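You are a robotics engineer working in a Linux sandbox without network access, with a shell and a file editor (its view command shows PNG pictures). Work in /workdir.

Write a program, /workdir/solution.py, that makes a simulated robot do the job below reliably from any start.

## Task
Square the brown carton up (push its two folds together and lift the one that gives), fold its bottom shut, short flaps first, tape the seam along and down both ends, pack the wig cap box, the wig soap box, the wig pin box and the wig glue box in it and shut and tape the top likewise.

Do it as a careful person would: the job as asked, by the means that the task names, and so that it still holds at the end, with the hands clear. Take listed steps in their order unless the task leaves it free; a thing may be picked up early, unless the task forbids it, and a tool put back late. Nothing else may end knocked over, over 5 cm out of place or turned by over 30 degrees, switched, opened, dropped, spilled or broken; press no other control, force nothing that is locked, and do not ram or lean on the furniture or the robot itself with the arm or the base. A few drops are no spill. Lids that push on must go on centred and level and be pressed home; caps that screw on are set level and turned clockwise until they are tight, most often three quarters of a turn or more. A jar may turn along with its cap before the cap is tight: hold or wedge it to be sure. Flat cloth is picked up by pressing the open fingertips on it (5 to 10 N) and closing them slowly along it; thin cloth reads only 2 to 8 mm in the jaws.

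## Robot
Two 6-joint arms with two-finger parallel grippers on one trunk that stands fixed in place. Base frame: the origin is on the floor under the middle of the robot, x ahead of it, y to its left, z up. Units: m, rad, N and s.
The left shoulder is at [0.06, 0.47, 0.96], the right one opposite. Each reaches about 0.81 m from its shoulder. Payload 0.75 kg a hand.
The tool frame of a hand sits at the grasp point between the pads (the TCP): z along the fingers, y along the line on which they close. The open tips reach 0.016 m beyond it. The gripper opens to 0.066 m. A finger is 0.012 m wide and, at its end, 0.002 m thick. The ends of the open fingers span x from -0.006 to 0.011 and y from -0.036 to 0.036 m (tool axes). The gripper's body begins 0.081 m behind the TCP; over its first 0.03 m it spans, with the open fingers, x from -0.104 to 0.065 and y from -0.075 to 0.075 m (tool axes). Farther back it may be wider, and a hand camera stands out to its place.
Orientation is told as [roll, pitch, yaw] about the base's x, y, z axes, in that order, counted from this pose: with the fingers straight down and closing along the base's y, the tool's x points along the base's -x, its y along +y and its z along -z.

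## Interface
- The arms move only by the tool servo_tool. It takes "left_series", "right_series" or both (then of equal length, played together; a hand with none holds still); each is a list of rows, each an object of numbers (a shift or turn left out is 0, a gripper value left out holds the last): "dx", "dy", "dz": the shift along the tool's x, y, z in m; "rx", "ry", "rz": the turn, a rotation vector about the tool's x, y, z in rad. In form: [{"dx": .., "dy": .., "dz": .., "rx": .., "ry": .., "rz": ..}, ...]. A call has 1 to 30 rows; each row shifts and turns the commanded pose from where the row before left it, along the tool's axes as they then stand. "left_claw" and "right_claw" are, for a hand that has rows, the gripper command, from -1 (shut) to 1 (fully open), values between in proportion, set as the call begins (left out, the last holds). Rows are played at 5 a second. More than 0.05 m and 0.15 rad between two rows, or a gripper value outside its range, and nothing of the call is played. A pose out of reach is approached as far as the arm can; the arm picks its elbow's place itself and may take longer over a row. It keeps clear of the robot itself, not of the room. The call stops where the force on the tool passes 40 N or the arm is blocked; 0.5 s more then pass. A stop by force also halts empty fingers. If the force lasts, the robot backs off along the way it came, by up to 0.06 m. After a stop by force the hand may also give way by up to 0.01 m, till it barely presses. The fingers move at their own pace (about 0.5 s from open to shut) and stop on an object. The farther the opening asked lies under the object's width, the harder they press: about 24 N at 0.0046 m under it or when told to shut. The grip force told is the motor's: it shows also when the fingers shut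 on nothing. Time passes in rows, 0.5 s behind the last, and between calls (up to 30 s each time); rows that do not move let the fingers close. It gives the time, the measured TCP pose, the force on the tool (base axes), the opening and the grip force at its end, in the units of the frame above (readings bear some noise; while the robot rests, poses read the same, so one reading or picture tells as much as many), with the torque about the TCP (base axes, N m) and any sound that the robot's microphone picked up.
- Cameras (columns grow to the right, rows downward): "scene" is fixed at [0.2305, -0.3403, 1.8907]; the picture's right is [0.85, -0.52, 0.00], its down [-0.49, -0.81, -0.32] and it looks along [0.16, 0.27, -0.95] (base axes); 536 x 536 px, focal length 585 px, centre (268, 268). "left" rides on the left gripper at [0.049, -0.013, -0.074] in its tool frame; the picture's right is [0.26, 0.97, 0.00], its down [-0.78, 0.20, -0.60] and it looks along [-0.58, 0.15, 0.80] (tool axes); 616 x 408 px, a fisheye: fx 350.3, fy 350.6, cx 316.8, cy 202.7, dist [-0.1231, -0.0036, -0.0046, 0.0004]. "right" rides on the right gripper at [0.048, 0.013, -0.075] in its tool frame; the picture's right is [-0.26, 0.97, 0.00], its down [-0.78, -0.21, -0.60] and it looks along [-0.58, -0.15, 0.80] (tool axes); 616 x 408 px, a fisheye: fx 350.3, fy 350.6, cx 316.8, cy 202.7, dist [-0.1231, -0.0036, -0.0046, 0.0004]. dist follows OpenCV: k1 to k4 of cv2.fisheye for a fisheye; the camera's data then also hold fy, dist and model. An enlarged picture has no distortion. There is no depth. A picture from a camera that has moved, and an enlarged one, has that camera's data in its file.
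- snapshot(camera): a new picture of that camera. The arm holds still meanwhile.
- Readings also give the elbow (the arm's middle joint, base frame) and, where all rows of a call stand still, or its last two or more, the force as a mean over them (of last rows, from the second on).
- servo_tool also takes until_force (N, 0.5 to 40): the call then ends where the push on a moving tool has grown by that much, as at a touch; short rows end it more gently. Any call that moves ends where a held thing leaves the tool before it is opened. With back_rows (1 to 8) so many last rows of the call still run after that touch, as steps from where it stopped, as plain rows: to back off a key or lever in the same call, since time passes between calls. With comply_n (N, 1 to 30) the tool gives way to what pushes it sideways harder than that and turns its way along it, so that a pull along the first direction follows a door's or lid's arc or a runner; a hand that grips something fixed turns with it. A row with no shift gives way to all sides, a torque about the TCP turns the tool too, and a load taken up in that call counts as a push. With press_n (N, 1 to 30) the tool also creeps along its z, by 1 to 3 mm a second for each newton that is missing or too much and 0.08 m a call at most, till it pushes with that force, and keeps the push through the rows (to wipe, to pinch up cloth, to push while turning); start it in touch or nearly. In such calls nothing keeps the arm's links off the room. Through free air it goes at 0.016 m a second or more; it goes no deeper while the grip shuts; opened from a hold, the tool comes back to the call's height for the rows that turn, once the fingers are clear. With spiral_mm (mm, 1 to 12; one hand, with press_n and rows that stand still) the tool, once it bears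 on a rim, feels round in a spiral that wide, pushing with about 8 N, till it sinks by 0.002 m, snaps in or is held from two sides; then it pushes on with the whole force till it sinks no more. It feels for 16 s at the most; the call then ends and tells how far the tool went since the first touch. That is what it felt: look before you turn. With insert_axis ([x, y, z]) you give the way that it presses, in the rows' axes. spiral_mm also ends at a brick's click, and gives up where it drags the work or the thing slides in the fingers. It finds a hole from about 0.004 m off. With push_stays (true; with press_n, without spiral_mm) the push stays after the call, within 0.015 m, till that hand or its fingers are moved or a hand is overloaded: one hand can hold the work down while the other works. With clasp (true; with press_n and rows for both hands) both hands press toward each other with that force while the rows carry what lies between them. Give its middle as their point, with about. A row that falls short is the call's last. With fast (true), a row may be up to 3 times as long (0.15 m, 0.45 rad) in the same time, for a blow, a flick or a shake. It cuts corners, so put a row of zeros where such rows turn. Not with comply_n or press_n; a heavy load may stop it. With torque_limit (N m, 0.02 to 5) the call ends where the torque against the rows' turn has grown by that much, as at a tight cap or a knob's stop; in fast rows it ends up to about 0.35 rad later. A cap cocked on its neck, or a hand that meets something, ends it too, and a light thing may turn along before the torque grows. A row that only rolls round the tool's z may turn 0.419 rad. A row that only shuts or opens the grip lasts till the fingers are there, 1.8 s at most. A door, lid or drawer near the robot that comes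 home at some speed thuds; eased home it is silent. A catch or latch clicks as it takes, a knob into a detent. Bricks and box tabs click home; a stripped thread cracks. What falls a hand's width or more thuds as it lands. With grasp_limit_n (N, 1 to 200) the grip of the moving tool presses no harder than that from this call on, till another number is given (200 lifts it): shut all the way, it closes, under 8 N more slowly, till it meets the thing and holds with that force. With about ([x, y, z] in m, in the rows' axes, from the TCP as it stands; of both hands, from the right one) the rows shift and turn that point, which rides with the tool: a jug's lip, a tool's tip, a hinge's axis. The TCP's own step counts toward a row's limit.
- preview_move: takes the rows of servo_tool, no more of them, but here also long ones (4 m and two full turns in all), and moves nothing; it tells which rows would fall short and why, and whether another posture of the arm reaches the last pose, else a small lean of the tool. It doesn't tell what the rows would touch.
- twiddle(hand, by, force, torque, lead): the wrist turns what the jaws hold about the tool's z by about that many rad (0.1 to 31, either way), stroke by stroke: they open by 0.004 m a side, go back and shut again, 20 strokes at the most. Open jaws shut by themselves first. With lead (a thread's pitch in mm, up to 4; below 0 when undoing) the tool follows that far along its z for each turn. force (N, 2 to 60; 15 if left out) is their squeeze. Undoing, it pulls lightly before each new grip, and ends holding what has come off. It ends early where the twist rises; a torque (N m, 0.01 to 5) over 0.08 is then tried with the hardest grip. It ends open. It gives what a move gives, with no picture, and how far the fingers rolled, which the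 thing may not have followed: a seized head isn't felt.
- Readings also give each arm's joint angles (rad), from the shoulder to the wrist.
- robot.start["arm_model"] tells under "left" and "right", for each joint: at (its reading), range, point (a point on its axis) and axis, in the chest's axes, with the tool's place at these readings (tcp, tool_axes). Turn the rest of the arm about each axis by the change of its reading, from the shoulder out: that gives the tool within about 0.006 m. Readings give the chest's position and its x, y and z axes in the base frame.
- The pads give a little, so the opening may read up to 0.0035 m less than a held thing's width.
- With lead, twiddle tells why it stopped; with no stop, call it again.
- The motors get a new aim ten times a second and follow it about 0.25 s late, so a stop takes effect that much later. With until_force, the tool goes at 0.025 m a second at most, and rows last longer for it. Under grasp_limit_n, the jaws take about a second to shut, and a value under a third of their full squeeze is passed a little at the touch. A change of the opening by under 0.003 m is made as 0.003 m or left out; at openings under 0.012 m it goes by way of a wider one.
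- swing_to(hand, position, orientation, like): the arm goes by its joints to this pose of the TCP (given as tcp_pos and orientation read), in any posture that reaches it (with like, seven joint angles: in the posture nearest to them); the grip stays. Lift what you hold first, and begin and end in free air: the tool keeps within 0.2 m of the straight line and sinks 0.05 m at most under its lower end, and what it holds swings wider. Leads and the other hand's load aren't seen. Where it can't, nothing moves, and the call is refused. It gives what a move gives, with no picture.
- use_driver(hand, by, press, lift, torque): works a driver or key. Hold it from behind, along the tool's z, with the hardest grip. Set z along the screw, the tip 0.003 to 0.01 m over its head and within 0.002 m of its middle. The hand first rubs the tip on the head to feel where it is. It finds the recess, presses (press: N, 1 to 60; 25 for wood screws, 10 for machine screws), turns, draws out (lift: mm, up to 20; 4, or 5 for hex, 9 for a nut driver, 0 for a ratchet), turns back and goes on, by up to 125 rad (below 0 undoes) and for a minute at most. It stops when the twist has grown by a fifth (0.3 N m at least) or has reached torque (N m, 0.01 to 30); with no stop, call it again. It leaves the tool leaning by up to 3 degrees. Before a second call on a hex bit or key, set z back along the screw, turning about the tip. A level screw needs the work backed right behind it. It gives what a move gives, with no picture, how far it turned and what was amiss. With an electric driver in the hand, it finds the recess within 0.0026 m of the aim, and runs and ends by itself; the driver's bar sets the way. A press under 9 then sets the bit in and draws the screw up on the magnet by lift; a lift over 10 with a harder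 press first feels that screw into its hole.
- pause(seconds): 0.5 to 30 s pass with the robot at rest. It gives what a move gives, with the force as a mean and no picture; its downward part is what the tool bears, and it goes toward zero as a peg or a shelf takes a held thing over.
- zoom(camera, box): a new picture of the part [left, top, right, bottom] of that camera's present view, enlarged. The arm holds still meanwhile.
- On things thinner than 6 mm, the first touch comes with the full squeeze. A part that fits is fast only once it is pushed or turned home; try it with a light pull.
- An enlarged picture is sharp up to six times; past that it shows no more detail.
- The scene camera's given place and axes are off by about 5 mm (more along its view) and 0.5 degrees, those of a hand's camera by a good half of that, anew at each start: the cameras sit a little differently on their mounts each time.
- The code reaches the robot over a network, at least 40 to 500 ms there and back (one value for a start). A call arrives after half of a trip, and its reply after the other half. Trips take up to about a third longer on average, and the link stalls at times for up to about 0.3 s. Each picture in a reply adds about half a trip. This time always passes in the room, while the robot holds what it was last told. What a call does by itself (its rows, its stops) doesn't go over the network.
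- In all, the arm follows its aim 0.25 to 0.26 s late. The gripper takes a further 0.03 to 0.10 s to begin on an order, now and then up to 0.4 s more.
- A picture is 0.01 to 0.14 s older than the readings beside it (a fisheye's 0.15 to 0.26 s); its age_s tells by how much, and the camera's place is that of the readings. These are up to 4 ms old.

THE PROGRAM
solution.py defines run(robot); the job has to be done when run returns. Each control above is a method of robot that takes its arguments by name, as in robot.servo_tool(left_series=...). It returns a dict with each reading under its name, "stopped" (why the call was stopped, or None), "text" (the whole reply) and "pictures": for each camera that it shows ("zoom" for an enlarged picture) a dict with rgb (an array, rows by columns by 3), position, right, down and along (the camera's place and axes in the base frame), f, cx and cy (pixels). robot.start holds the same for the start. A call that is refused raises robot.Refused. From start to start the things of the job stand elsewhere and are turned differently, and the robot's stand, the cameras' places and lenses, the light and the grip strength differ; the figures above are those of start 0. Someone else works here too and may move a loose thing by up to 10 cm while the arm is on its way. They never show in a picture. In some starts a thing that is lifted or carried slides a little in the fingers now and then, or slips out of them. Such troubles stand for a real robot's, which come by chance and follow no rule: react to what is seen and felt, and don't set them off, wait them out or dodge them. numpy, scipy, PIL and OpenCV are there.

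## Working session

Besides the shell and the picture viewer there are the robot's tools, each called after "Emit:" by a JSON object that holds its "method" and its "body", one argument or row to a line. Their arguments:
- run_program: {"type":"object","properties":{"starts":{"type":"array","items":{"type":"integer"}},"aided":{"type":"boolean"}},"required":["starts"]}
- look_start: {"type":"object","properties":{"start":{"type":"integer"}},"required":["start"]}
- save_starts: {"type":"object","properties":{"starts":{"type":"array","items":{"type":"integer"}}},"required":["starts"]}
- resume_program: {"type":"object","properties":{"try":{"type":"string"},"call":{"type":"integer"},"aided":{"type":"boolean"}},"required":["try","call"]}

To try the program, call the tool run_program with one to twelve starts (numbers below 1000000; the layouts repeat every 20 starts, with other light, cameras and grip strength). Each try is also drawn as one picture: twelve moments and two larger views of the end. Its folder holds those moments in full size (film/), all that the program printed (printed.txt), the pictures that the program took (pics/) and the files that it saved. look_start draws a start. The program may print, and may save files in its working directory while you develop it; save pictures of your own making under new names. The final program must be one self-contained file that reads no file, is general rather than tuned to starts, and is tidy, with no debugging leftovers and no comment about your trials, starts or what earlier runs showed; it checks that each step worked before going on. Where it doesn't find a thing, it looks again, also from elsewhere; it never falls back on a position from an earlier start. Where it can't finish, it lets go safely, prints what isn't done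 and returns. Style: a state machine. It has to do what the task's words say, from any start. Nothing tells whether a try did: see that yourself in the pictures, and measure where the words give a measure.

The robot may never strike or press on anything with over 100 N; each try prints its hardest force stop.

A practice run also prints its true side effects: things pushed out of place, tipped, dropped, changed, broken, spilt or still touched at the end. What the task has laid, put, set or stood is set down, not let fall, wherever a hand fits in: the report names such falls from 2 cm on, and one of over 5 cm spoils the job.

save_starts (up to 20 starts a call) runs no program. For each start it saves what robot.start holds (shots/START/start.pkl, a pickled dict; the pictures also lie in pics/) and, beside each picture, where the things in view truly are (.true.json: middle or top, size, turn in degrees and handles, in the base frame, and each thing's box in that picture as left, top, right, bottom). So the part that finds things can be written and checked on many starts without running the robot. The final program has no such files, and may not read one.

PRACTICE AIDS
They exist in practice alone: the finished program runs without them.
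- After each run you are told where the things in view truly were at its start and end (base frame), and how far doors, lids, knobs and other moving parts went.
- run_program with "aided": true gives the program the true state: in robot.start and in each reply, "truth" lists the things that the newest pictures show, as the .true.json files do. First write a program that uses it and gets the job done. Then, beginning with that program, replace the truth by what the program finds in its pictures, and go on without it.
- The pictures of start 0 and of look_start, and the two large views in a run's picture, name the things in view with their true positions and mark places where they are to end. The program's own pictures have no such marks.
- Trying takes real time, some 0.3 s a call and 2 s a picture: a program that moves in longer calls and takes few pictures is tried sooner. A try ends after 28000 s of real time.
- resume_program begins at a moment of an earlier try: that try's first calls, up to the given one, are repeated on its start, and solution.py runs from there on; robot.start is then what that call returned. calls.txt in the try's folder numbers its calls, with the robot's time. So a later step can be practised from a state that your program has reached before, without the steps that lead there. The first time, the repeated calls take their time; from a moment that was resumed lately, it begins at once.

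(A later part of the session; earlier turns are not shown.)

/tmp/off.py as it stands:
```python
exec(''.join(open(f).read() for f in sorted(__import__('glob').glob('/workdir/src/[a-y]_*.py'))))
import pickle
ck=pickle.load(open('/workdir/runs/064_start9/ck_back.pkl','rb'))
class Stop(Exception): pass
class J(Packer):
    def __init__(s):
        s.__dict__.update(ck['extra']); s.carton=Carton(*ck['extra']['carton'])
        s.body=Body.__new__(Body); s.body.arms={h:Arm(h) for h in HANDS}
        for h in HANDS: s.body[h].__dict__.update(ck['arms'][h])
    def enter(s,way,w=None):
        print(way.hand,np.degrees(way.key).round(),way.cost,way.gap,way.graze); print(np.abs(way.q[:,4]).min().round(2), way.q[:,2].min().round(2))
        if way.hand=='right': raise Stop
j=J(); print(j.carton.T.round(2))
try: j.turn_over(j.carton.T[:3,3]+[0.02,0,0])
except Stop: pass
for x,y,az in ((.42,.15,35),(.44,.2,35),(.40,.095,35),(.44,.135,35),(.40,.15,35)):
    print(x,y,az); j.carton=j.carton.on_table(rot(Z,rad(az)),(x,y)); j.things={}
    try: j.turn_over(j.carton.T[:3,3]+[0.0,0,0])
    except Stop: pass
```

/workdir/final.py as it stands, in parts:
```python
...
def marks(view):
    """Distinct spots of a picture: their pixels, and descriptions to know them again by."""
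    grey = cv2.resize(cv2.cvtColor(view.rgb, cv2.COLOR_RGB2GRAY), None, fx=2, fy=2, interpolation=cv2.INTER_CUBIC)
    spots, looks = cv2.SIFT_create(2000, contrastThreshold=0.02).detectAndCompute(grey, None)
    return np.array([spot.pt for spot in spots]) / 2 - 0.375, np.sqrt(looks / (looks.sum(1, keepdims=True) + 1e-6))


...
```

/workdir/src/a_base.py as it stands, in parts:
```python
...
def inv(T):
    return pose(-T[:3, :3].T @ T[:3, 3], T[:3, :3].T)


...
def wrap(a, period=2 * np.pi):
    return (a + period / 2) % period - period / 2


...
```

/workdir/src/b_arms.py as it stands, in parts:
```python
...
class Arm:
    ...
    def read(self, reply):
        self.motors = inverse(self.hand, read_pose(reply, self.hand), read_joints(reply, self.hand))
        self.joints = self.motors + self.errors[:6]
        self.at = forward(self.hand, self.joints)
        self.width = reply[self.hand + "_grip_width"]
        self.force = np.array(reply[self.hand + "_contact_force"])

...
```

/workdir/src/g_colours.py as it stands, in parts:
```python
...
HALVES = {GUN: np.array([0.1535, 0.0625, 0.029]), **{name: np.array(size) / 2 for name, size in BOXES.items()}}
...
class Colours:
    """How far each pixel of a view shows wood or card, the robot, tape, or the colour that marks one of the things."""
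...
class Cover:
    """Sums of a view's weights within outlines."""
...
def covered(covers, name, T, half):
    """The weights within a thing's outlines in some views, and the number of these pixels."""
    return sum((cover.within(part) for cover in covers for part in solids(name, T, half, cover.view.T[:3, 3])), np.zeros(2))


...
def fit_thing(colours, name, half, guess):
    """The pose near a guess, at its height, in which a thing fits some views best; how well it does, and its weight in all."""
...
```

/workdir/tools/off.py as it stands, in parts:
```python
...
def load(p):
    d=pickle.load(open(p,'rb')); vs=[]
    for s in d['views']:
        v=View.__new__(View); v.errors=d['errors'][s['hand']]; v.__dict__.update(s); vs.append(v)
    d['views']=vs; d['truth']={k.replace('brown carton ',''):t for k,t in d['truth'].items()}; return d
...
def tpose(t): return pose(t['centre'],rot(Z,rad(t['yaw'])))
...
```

View /tmp/m.png

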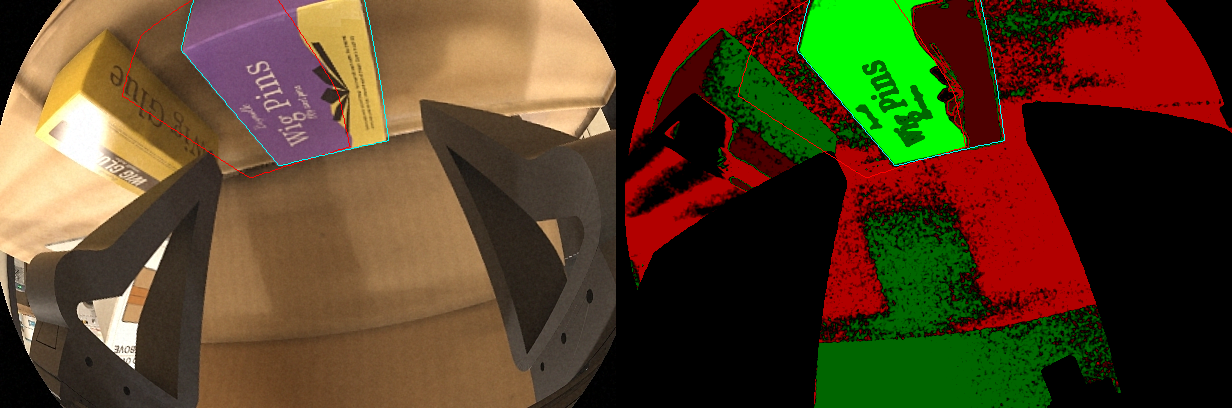

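```bash
cd /workdir; cat > tools/bf.py <<'EOF'
# statistics of box fits on dumped views
exec(open('/workdir/tools/off.py').read())
from collections import defaultdict
D=[]
for p in sorted(glob.glob('/workdir/runs/%s_*/v_[0-9]*.pkl'%(sys.argv[1] if len(sys.argv)>1 else '1[0-9][0-9]'))):
    if not p.endswith(('cap.pkl','soap.pkl','pin.pkl','glue.pkl')): continue
    d=load(p); name=d['name_']; t=d['truth'].get(name)
    if not t or name not in d['fresh'] or t['centre'][2]>0.77 or abs(t['centre'][1])<0.08 or t['centre'][1]>0: continue
    D.append((p[14:-4],name,Colours(d['views'][0]),tpose(t),d['views'][0].T[2,3]<0.93))
def stats(tag):
    S=defaultdict(list)
    for p,name,c,T,close in D:
        F,q,w=fit_thing([c],name,HALVES[name],T); m=inv(T)@F; a=np.degrees(wrap(np.arctan2(m[1,0],m[0,0]),np.pi))
        S[name,close].append((m[0,3]*1000,m[1,3]*1000,a,q,covered([Cover(c,name)],name,T,HALVES[name])[0]/w,p))
    print(tag)
    for k in sorted(S):
        A=np.array([s[:5] for s in S[k]]); print('  ',k,len(A),'max|along,across,turn|',np.abs(A[:,:3]).max(0).round(1),'rms',np.sqrt((A[:,:3]**2).mean(0)).round(1),'minq %.2f minratio %.2f'%(A[:,3].min(),A[:,4].min()))
if __name__=='__main__': stats('now')
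EOF
cat > /tmp/b2.py <<'EOF'
import sys; sys.argv=['x','[01][09][06]']; __name__='m'
exec(open('/workdir/tools/bf.py').read())
stats('now')
def weights(self,name):
    own=self.marks[name]; others=(sum(self.marks.values())-own).clip(0,1)
    if name=='wig pin box': others=others-0.55*self.marks['wig glue box']
    return (0.6*own+(1-self.dark)*(1-self.glare*(1-own))*(0.4-1.1*self.plain-0.7*others)).astype(np.float32)
Colours.weights=weights; stats('yellow neutral')
def weights(self,name):
    own=self.marks[name]; others=(sum(self.marks.values())-own).clip(0,1)
    if name=='wig pin box': others=others-self.marks['wig glue box']
    return (0.6*own+(1-self.dark)*(1-self.glare*(1-own))*(0.4-1.1*self.plain-0.7*others)).astype(np.float32)
Colours.weights=weights; stats('yellow +0.4')
EOF
python3 /tmp/b2.py
```

```text
now
   ('wig cap box', np.False_) 17 max|along,across,turn| [30.7 15.4 79.5] rms [ 7.7  5.4 19.3] minq 0.09 minratio -4.78
   ('wig cap box', np.True_) 16 max|along,across,turn| [5.1 7.7 1.5] rms [2.5 3.1 0.6] minq 0.26 minratio 0.74
   ('wig glue box', np.False_) 12 max|along,across,turn| [21.2 36.7 30. ] rms [ 6.4 11.5  8.7] minq -0.03 minratio -inf
   ('wig glue box', np.True_) 10 max|along,across,turn| [30.   7.5  1.5] rms [10.2  3.4  0.7] minq 0.23 minratio -0.37
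   ('wig pin box', np.False_) 14 max|along,across,turn| [4.6 9.4 2. ] rms [2.2 3.9 1. ] minq 0.43 minratio 0.44
   ('wig pin box', np.True_) 14 max|along,across,turn| [ 5.1 20.2 10. ] rms [ 2.7 11.2  4.7] minq 0.42 minratio 0.39
   ('wig soap box', np.False_) 13 max|along,across,turn| [3.6 8.9 1. ] rms [1.5 3.6 0.5] minq 0.68 minratio 0.71
   ('wig soap box', np.True_) 12 max|along,across,turn| [4.6 7.8 0.5] rms [2.2 3.2 0.3] minq 0.55 minratio 0.68
yellow neutral
   ('wig cap box', np.False_) 17 max|along,across,turn| [30.7 15.4 79.5] rms [ 7.7  5.4 19.3] minq 0.09 minratio -4.78
   ('wig cap box', np.True_) 16 max|along,across,turn| [5.1 7.7 1.5] rms [2.5 3.1 0.6] minq 0.26 minratio 0.74
   ('wig glue box', np.False_) 12 max|along,across,turn| [21.2 36.7 30. ] rms [ 6.4 11.5  8.7] minq -0.03 minratio -inf
   ('wig glue box', np.True_) 10 max|along,across,turn| [30.   7.5  1.5] rms [10.2  3.4  0.7] minq 0.23 minratio -0.37
   ('wig pin box', np.False_) 14 max|along,across,turn| [4.6 9.4 2. ] rms [2.2 3.9 1. ] minq 0.43 minratio 0.44
   ('wig pin box', np.True_) 14 max|along,across,turn| [5.1 8.2 1. ] rms [2.6 3.1 0.5] minq 0.46 minratio 0.45
   ('wig soap box', np.False_) 13 max|along,across,turn| [3.6 8.9 1. ] rms [1.5 3.6 0.5] minq 0.68 minratio 0.71
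   ('wig soap box', np.True_) 12 max|along,across,turn| [4.6 7.8 0.5] rms [2.2 3.2 0.3] minq 0.55 minratio 0.68
yellow +0.4
   ('wig cap box', np.False_) 17 max|along,across,turn| [30.7 15.4 79.5] rms [ 7.7  5.4 19.3] minq 0.09 minratio -4.78
   ('wig cap box', np.True_) 16 max|along,across,turn| [5.1 7.7 1.5] rms [2.5 3.1 0.6] minq 0.26 minratio 0.74
   ('wig glue box', np.False_) 12 max|along,across,turn| [21.2 36.7 30. ] rms [ 6.4 11.5  8.7] minq -0.03 minratio -inf
   ('wig glue box', np.True_) 10 max|along,across,turn| [30.   7.5  1.5] rms [10.2  3.4  0.7] minq 0.23 minratio -0.37
   ('wig pin box', np.False_) 14 max|along,across,turn| [5.1 9.4 2. ] rms [2.2 3.9 1.1] minq 0.43 minratio 0.44
   ('wig pin box', np.True_) 14 max|along,across,turn| [5.  8.2 1. ] rms [2.5 3.1 0.6] minq 0.49 minratio 0.49
   ('wig soap box', np.False_) 13 max|along,across,turn| [3.6 8.9 1. ] rms [1.5 3.6 0.5] minq 0.68 minratio 0.71
   ('wig soap box', np.True_) 12 max|along,across,turn| [4.6 7.8 0.5] rms [2.2 3.2 0.3] minq 0.55 minratio 0.68<string>:14: RuntimeWarning: divide by zero encountered in scalar divide
```

```bash
cd /workdir && wc -l src/*.py && ls | head -50
```

```text
   141 src/a_base.py
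   210 src/b_arms.py
    88 src/c_carton.py
   179 src/d_plan.py
   147 src/e_eyes.py
   141 src/f_edges.py
   116 src/g_colours.py
   108 src/m_hands.py
   154 src/m_survey.py
   160 src/n_square.py
   149 src/p_flaps.py
   275 src/q_tape.py
   209 src/r_pack.py
   190 src/s_job.py
  2267 total
exp
final.py
keep
pics
runs
shots
solution.py
src
start0
tools
```

```bash
cd /workdir && cat src/a_base.py src/b_arms.py src/c_carton.py
```

```text
from collections import Counter
from contextlib import suppress

import cv2
import numpy as np
from scipy.optimize import least_squares, minimize
from scipy.spatial.transform import Rotation

X, Y, Z = np.eye(3)
HANDS = ("left", "right")
SIDE = {"left": 1.0, "right": -1.0}
DOWN = np.diag([-1.0, 1.0, -1.0])
SIGNS = np.array([(i, j, k) for i in (-1, 1) for j in (-1, 1) for k in (-1, 1)])
rad = np.radians


# ---------------------------------------------------------------- geometry

def unit(v):
    v = np.asarray(v, float)
    return v / (np.linalg.norm(v, axis=-1, keepdims=True) + 1e-12)


def rot(axis, angle=1.0):
    return cv2.Rodrigues(np.asarray(axis, float) * angle)[0]


def rotvec(R):
    return Rotation.from_matrix(R).as_rotvec()


def pose(p=(0, 0, 0), R=None):
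    T = np.eye(4)
    T[:3, 3] = p
    if R is not None:
        T[:3, :3] = R
    return T


def inv(T):
    return pose(-T[:3, :3].T @ T[:3, 3], T[:3, :3].T)


def apply(T, points):
    return np.asarray(points, float) @ T[:3, :3].T + T[:3, 3]


def shifted(T, d):
    return pose(T[:3, 3] + d, T[:3, :3])


def aim(along, closing):
    """Tool axes with the fingers along one direction, closing as nearly as can be along another."""
    z = unit(along)
    y = unit(closing - z * (z @ closing))
    return np.column_stack([np.cross(y, z), y, z])


def blend(A, B, t):
    turn = rotvec(A[:3, :3].T @ B[:3, :3])
    return pose(A[:3, 3] * (1 - t) + B[:3, 3] * t, A[:3, :3] @ rot(turn, t))


def gap(A, B):
    return np.linalg.norm(A[:3, 3] - B[:3, 3]), np.linalg.norm(rotvec(A[:3, :3].T @ B[:3, :3]))


def wrap(a, period=2 * np.pi):
    return (a + period / 2) % period - period / 2


# ---------------------------------------------------------------- arm kinematics

UPPER, ELBOW_SET, FOREARM, HAND = 0.3, 0.06, 0.3, 0.2
Q_LOW = np.array([-3.05, -1.81, 0.04, -3.05, -1.83, -3.05])
Q_HIGH = np.array([3.05, 1.22, 3.10, 3.05, 2.19, 3.05])
STRETCHED = 0.5


def shoulder(hand):
    return np.array([0.06, 0.47 * SIDE[hand], 0.96])


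def forward(hand, q):
    """Tool pose for six joint angles, all counted as on the right arm."""
    base = rot(Z, q[0])
    fore = base @ rot(Y, q[1] + q[2])
    R = fore @ rot(Z, q[3]) @ rot(Y, q[4]) @ rot(Z, q[5])
    elbow = shoulder(hand) + base @ rot(Y, q[1]) @ [ELBOW_SET, 0, UPPER]
    return pose(elbow + FOREARM * fore[:, 2] + HAND * R[:, 2], R)


def inverse(hand, T, near):
    """Joint angles for a tool pose, in the wrist posture nearest to the given angles."""
    w = T[:3, 3] - HAND * T[:3, 2] - shoulder(hand)
    upper, bend = np.hypot(UPPER, ELBOW_SET), np.arctan2(ELBOW_SET, UPPER)
    elbow = np.arccos(np.clip((w @ w - upper ** 2 - FOREARM ** 2) / (2 * upper * FOREARM), -1, 1))
    lean = np.arctan2(np.hypot(w[0], w[1]), w[2])
    lean -= np.arctan2(FOREARM * np.sin(elbow), upper + FOREARM * np.cos(elbow))
    arm = [np.arctan2(w[1], w[0]), lean - bend, elbow + bend]
    M = (rot(Z, arm[0]) @ rot(Y, arm[1] + arm[2])).T @ T[:3, :3]
    options = []
    for s in (1, -1):
        wrist = [np.arctan2(s * M[1, 2], s * M[0, 2]), s * np.arccos(np.clip(M[2, 2], -1, 1)),
                 np.arctan2(s * M[2, 1], -s * M[2, 0])]
        q = np.array(arm + wrist)
        options.append(near + wrap(q - near))
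    return min(options, key=lambda q: np.abs(q - near).sum())


def follow(hand, q, path):
    """The postures that an arm goes through along a path, beginning with the given one."""
    joints = [q]
    for T in path:
        joints.append(inverse(hand, T, joints[-1]))
    return np.array(joints)


def room(q):
    """How far a posture keeps from the ends of the joints and from a stretched elbow."""
    return min((q - Q_LOW).min(), (Q_HIGH - q).min(), q[2] - STRETCHED)


def read_pose(reply, hand):
    R = Rotation.from_euler("xyz", reply[hand + "_orientation"]).as_matrix() @ DOWN
    return pose(reply[hand + "_tcp_pos"], R)


def read_joints(reply, hand):
    s = -SIDE[hand]
    return np.array(reply[hand + "_joint angles"])[[0, 1, 3, 4, 5, 6]] * [s, 1, 1, s, 1, s]


def rows_for(start, path):
    rows = []
    for T in path:
        step = inv(start) @ T
        values = np.r_[step[:3, 3], rotvec(step[:3, :3])]
        rows.append(dict(zip(("dx", "dy", "dz", "rx", "ry", "rz"), map(float, values))))
        start = T
    return rows


# ---------------------------------------------------------------- motion

STIFFNESS = np.array([140.0, 110.0, 380.0, 60.0, 120.0, 20.0])
JAW = 0.066
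TIP = 0.016
TABLE = 0.74


class Trouble(Exception):
    """A step did not work out."""


class Cramped(Trouble):
    """An arm lacks the reach or the room for a step."""


def yielding(hand, q, T):
    """How far each joint sags under the arm's weight, and how far its friction holds it back."""
    base, top = rot(Z, q[0]), shoulder(hand)
    out = base[:, 0]
    elbow = top + base @ rot(Y, q[1]) @ [ELBOW_SET, 0, UPPER]
    wrist, palm = T[:3, 3] - HAND * T[:3, 2], T[:3, 3] - 0.1 * T[:3, 2]
    fore = base @ rot(Y, q[1] + q[2])
    droop = np.cross(T[:3, 2], -Z)
    at_shoulder = ((palm - top) + 0.8 * (wrist - top) + 0.9 * (elbow - top)) @ out
    at_elbow = ((palm - elbow) + 0.6 * (wrist - elbow)) @ out
    sag = [0, 1 + 22.5 * at_shoulder, 14 * at_elbow, 6.5 * droop @ fore[:, 2], 4 * droop @ (fore @ rot(Z, q[3]))[:, 1], 0]
    friction = [3, 6.4 + 14.5 * abs(at_shoulder), 4.6 + 7 * abs(at_elbow), 4.5, 4, 3]
    return np.array(sag) / 1000, np.array(friction) / 1000


def torques(hand, q, T, force):
    """The joint torques with which the tool exerts a force."""
    base, top, tip = rot(Z, q[0]), shoulder(hand), T[:3, 3]
    elbow = top + base @ rot(Y, q[1]) @ [ELBOW_SET, 0, UPPER]
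    wrist, fore = tip - HAND * T[:3, 2], base @ rot(Y, q[1] + q[2])
    axes = [Z, base[:, 1], base[:, 1], fore[:, 2], (fore @ rot(Z, q[3]))[:, 1], T[:3, 2]]
    return np.array([a @ np.cross(tip - p, force) for a, p in zip(axes, [top, top, elbow, wrist, wrist, wrist])])


class Arm:
    """What was commanded of one arm and where it is; errors holds its joints' offsets and those of its camera's mount."""

    def __init__(self, hand):
        self.hand = hand
        self.errors = np.zeros(12)
        self.lead = np.zeros(6)
        self.trim = np.zeros(6)
        self.push = np.zeros(3)
        self.sent = self.goal = self.q = None

    def read(self, reply):
        self.motors = inverse(self.hand, read_pose(reply, self.hand), read_joints(reply, self.hand))
        self.joints = self.motors + self.errors[:6]
        self.at = forward(self.hand, self.joints)
        self.width = reply[self.hand + "_grip_width"]
        self.force = np.array(reply[self.hand + "_contact_force"])

    def motors_for(self, q):
        """The angles to ask of the motors so that the joints come to rest at q."""
        return q - self.errors[:6] - yielding(self.hand, q, forward(self.hand, q))[0]

    def command_for(self, T):
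        """The pose to ask for so that the arm, held back by its friction, comes to T."""
        q = inverse(self.hand, T, self.q)
        self.friction = yielding(self.hand, q, T)[1]
        self.lead = np.clip(self.lead + 5.0 * (q - self.q), -self.friction, self.friction)
        self.trim *= np.exp(-np.abs(q - self.q).max() / 0.3)
        self.q, self.goal = q, T
        give = torques(self.hand, q, T, self.push) / STIFFNESS
        return forward(self.hand, self.motors_for(q) + give + self.lead + self.trim)

    def restart(self, sent):
        """Go on from where the arm is, given what it was last commanded."""
        self.sent, self.goal, self.q = sent, self.at, self.joints
        self.lead, self.trim, self.push = np.zeros(6), np.zeros(6), np.zeros(3)

    def yield_to(self, T):
        """Take the pose at which the arm has been stopped for its goal."""
        self.goal, self.q, self.lead = T, inverse(self.hand, T, self.q), np.zeros(6)

    def miss(self):
        return self.at[:3, 3] - self.goal[:3, 3]


class Body:
    """Both arms, moved along paths that are given in the base frame."""

    def __init__(self, robot):
        self.robot = robot
        self.arms = {hand: Arm(hand) for hand in HANDS}
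        self.take(robot.start)

    def __getitem__(self, hand):
        return self.arms[hand]

    def take(self, reply):
        self.reply = reply
        for arm in self.arms.values():
            arm.read(reply)
        return reply

    def correct(self, errors):
        """Reckon with these errors of the arms from now on."""
        for hand, arm in self.arms.items():
            arm.errors = errors[hand]
            arm.read(self.reply)
            arm.restart(arm.sent)

    def swing(self, hand, posture):
        """Go by the joints to a posture; afterwards the commanded pose is known exactly."""
        arm = self[hand]
        q = arm.motors_for(posture)
        sent = forward(hand, q)
        s = -SIDE[hand]
        angles = Rotation.from_matrix(sent[:3, :3] @ DOWN).as_euler("xyz")
        self.take(self.robot.swing_to(hand=hand, position=sent[:3, 3].tolist(), orientation=angles.tolist(),
                                      like=np.insert(q * [s, 1, 1, s, 1, s], 2, 0.0).tolist()))
        arm.restart(sent)
        self.halt_if_stopped([hand])

    def halt_if_stopped(self, hands):
        if self.reply["stopped"]:
            for hand in hands:
                self[hand].restart(forward(hand, self[hand].motors_for(self[hand].joints)))
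            raise Trouble("a move was stopped: %s" % self.reply["stopped"])

    def play(self, commands, claws, **options):
        """Send commanded poses as rows, with more rows put in where a step is too long for one."""
        legs = {hand: list(zip([self[hand].sent] + path, path)) for hand, path in commands.items()}
        parts = [int(max(max(d / 0.045, a / 0.14) for d, a in (gap(*leg) for leg in step))) + 1 for step in zip(*legs.values())]
        commands = {hand: [blend(A, B, (k + 1) / n) for (A, B), n in zip(legs[hand], parts) for k in range(n)] for hand in legs}
        count = sum(parts)
        for first in range(0, count, 30):
            call = dict(options)
            for hand, path in commands.items():
                arm, part = self[hand], path[first:first + 30]
                call[hand + "_series"] = rows_for(arm.sent, part)
                arm.sent = part[-1]
                if hand in claws:
                    call[hand + "_claw"] = float(np.clip(2 * claws[hand] / JAW - 1, -1, 1))
            self.take(self.robot.servo_tool(**call))
            self.halt_if_stopped(commands)

    def move(self, speed=0.12, claws=None, push=None, rows=1, **paths):
        """Run hands through equally many poses, in step with each other.

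        push gives the force that a hand is to exert: one for the end of its path, or one for each pose.
        """
        paths = {h: [self[h].goal] + (p if isinstance(p, list) else [p]) for h, p in paths.items()}
        legs = len(next(iter(paths.values()))) - 1
        cost = [max(max(d / (0.2 * speed), a / min(0.1, speed)) for d, a in (gap(p[i], p[i + 1]) for p in paths.values()))
                for i in range(legs)]
        marks = np.r_[0, np.cumsum(np.array(cost) + 1e-6)]
        for slower in (1, 2, 4):
            shares = np.linspace(0, 1, slower * max(int(np.ceil(marks[-1])), rows) + 1)[1:]
            places = np.interp(shares * marks[-1], marks, np.arange(legs + 1))
            steps = np.minimum(places.astype(int), legs - 1)
            tracks = {h: [blend(p[i], p[i + 1], at - i) for i, at in zip(steps, places)] for h, p in paths.items()}
            joints = np.array([follow(hand, self[hand].q, track) for hand, track in tracks.items()])
            jump = np.abs(np.diff(joints, axis=1)).max()
            if jump < 0.3:
                break
        if jump > 0.45 or min(room(q) for q in joints[:, 1:].reshape(-1, 6)) < 0:
            raise Cramped("an arm can't go through its path")
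        commands = {}
        for hand, track in tracks.items():
            arm = self[hand]
            forces = np.vstack([arm.push, (push or {}).get(hand, arm.push)])
            commands[hand] = []
            for at, T in zip(places if len(forces) > 2 else shares, track):
                arm.push = np.array([np.interp(at, np.arange(len(forces)), f) for f in forces.T])
                commands[hand].append(arm.command_for(T))
        self.play(commands, claws or {})

    def settle(self, *hands, within=0.0015, tries=3):
        """Work off what the free hands still lack of their goals."""
        for _ in range(tries):
            commands = {}
            for hand in hands:
                arm = self[hand]
                if np.linalg.norm(arm.miss()) > within:
                    lack = arm.q - arm.joints
                    turned = (lack * arm.lead < 0) & (np.abs(lack) > 0.002)
                    arm.trim += np.clip(lack, -0.03, 0.03) * np.where(turned, 0.5, 1.0)
                    arm.lead = np.where(turned, np.sign(lack) * arm.friction * 0.8, arm.lead)
                    commands[hand] = [arm.command_for(arm.goal)] * 2
            if not commands:
                return
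            self.play(commands, {})

    def land(self, **pushes):
        """Let hands that hover just over something sink onto it under a push alone, and take where they are for their goals."""
        self.move(push=pushes, rows=4, **{hand: self[hand].goal for hand in pushes})
        for hand in pushes:
            arm = self[hand]
            arm.yield_to(shifted(arm.goal, apply(arm.at, TIP * Z) - apply(arm.goal, TIP * Z)))

    def grip(self, rows=4, limit=None, **widths):
        options = {} if limit is None else {"grasp_limit_n": limit}
        self.play({hand: [self[hand].sent] * rows for hand in widths}, widths, **options)

    def ease(self, *hands):
        """Stop pushing, and take the hands' present poses for their goals."""
        for hand in hands:
            self[hand].yield_to(self[hand].at)
            self[hand].push = max(self[hand].push[2], 0) * Z
        self.play({hand: [self[hand].command_for(self[hand].goal)] * 2 for hand in hands}, {})
# ---------------------------------------------------------------- the carton

LENGTH, WIDTH, HEIGHT, FLAP, CARD = 0.22, 0.15, 0.101, 0.076, 0.0035
WALLS = ("front", "left", "back", "right")
ENDS = {"lower": -1.0, "upper": 1.0}
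FLAPS = [(wall, end) for end in ENDS for wall in WALLS]


class Carton:
    """Pose and shape. Its x runs along the seams to the left, its y from front to back wall, its z along the tube."""

    def __init__(self, T, corner=np.pi / 2, flaps=(0,) * 8):
        self.T, self.corner, self.flaps = T, corner, np.array(flaps, float)

    def at(self, T):
        return Carton(T, self.corner, self.flaps)

    def heading(self):
        return np.arctan2(self.T[1, 0], self.T[0, 0])

    def stands(self):
        return self.T[2, 2] > 0.9

    def shut(self):
        """Whether the long flaps at the upper end lie flat."""
        return self.flaps[[4, 6]].min() > rad(84)

    def floored(self):
        """Whether the lower end is the closed one."""
        return self.flaps[0] > 1

    def folded(self, walls, angle):
        """The same carton with the upper flaps of some walls at another angle."""
        flaps = self.flaps.copy()
        flaps[[FLAPS.index((wall, "upper")) for wall in walls]] = angle
        return Carton(self.T, self.corner, flaps)

    def flipped(self):
        """The same carton, told with its two ends swapped."""
        return Carton(self.T @ np.diag([1.0, -1, -1, 1]), np.pi - self.corner, self.flaps[[6, 5, 4, 7, 2, 1, 0, 3]])

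    def facing(self, heading):
        """The same carton, told with its x within a quarter turn of a heading."""
        if self.T[:3, 0] @ rot(Z, heading)[:, 0] > 0:
            return self
        return Carton(self.T @ np.diag([-1.0, -1, 1, 1]), self.corner, self.flaps[[2, 3, 0, 1, 6, 7, 4, 5]])

    def panels(self):
        """By name: a frame at the middle (x along the hinge, z out of the carton) and the half sizes."""
        slant = np.array([-np.cos(self.corner), np.sin(self.corner), 0])
        found = {}
        for wall, along, middle, size, half in (("front", X, -slant * WIDTH / 2, LENGTH, HEIGHT / 2),
                                                ("left", slant, X * LENGTH / 2, WIDTH, HEIGHT / 2 - CARD),
                                                ("back", -X, slant * WIDTH / 2, LENGTH, HEIGHT / 2),
                                                ("right", -slant, -X * LENGTH / 2, WIDTH, HEIGHT / 2 - CARD)):
            out = np.array([along[1], -along[0], 0])
            middle = middle + out * CARD / 2
            found[wall] = self.T @ pose(middle, np.array([along, Z, out]).T), np.array([size / 2, half, CARD / 2])
            for end, s in ENDS.items():
                angle = self.flaps[FLAPS.index((wall, end))]
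                reach = s * Z * np.cos(angle) - out * np.sin(angle)
                axes = np.array([s * along, reach, out * np.cos(angle) + s * Z * np.sin(angle)]).T
                found[wall, end] = (self.T @ pose(middle + s * half * Z + reach * FLAP / 2, axes),
                                    np.array([size / 2 - 0.001, FLAP / 2, CARD / 2]))
        return found

    def blocks(self, but=()):
        return [panel for name, panel in self.panels().items() if name not in but]

    def faces(self):
        """The blocks whose edges can be seen; an end that is shut shows as one lid."""
        ends = [end for end, closed in (("lower", self.floored()), ("upper", self.shut())) if closed]
        lids = [(self.T @ pose(ENDS[end] * HEIGHT / 2 * Z), np.array([LENGTH, WIDTH + CARD, CARD]) / 2) for end in ends]
        return self.blocks(but=[(wall, end) for wall in WALLS for end in ends]) + lids

    def corners(self):
        return np.concatenate([apply(T, SIGNS * half) for T, half in self.blocks()])

    def on_table(self, R, place, lift=0.0):
        """The same carton turned to these axes, its middle over a place and its lowest edge on the table."""
        low = self.at(pose(R=R)).corners()[:, 2].min()
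        return self.at(pose([place[0], place[1], TABLE + lift - low], R))

    def on_flap(self, wall, r, off=0.0):
        """A point on the outside of an upper flap, this far from the middle of its hinge."""
        return apply(self.panels()[wall, "upper"][0], [0, r - FLAP / 2, CARD / 2 + off])
```

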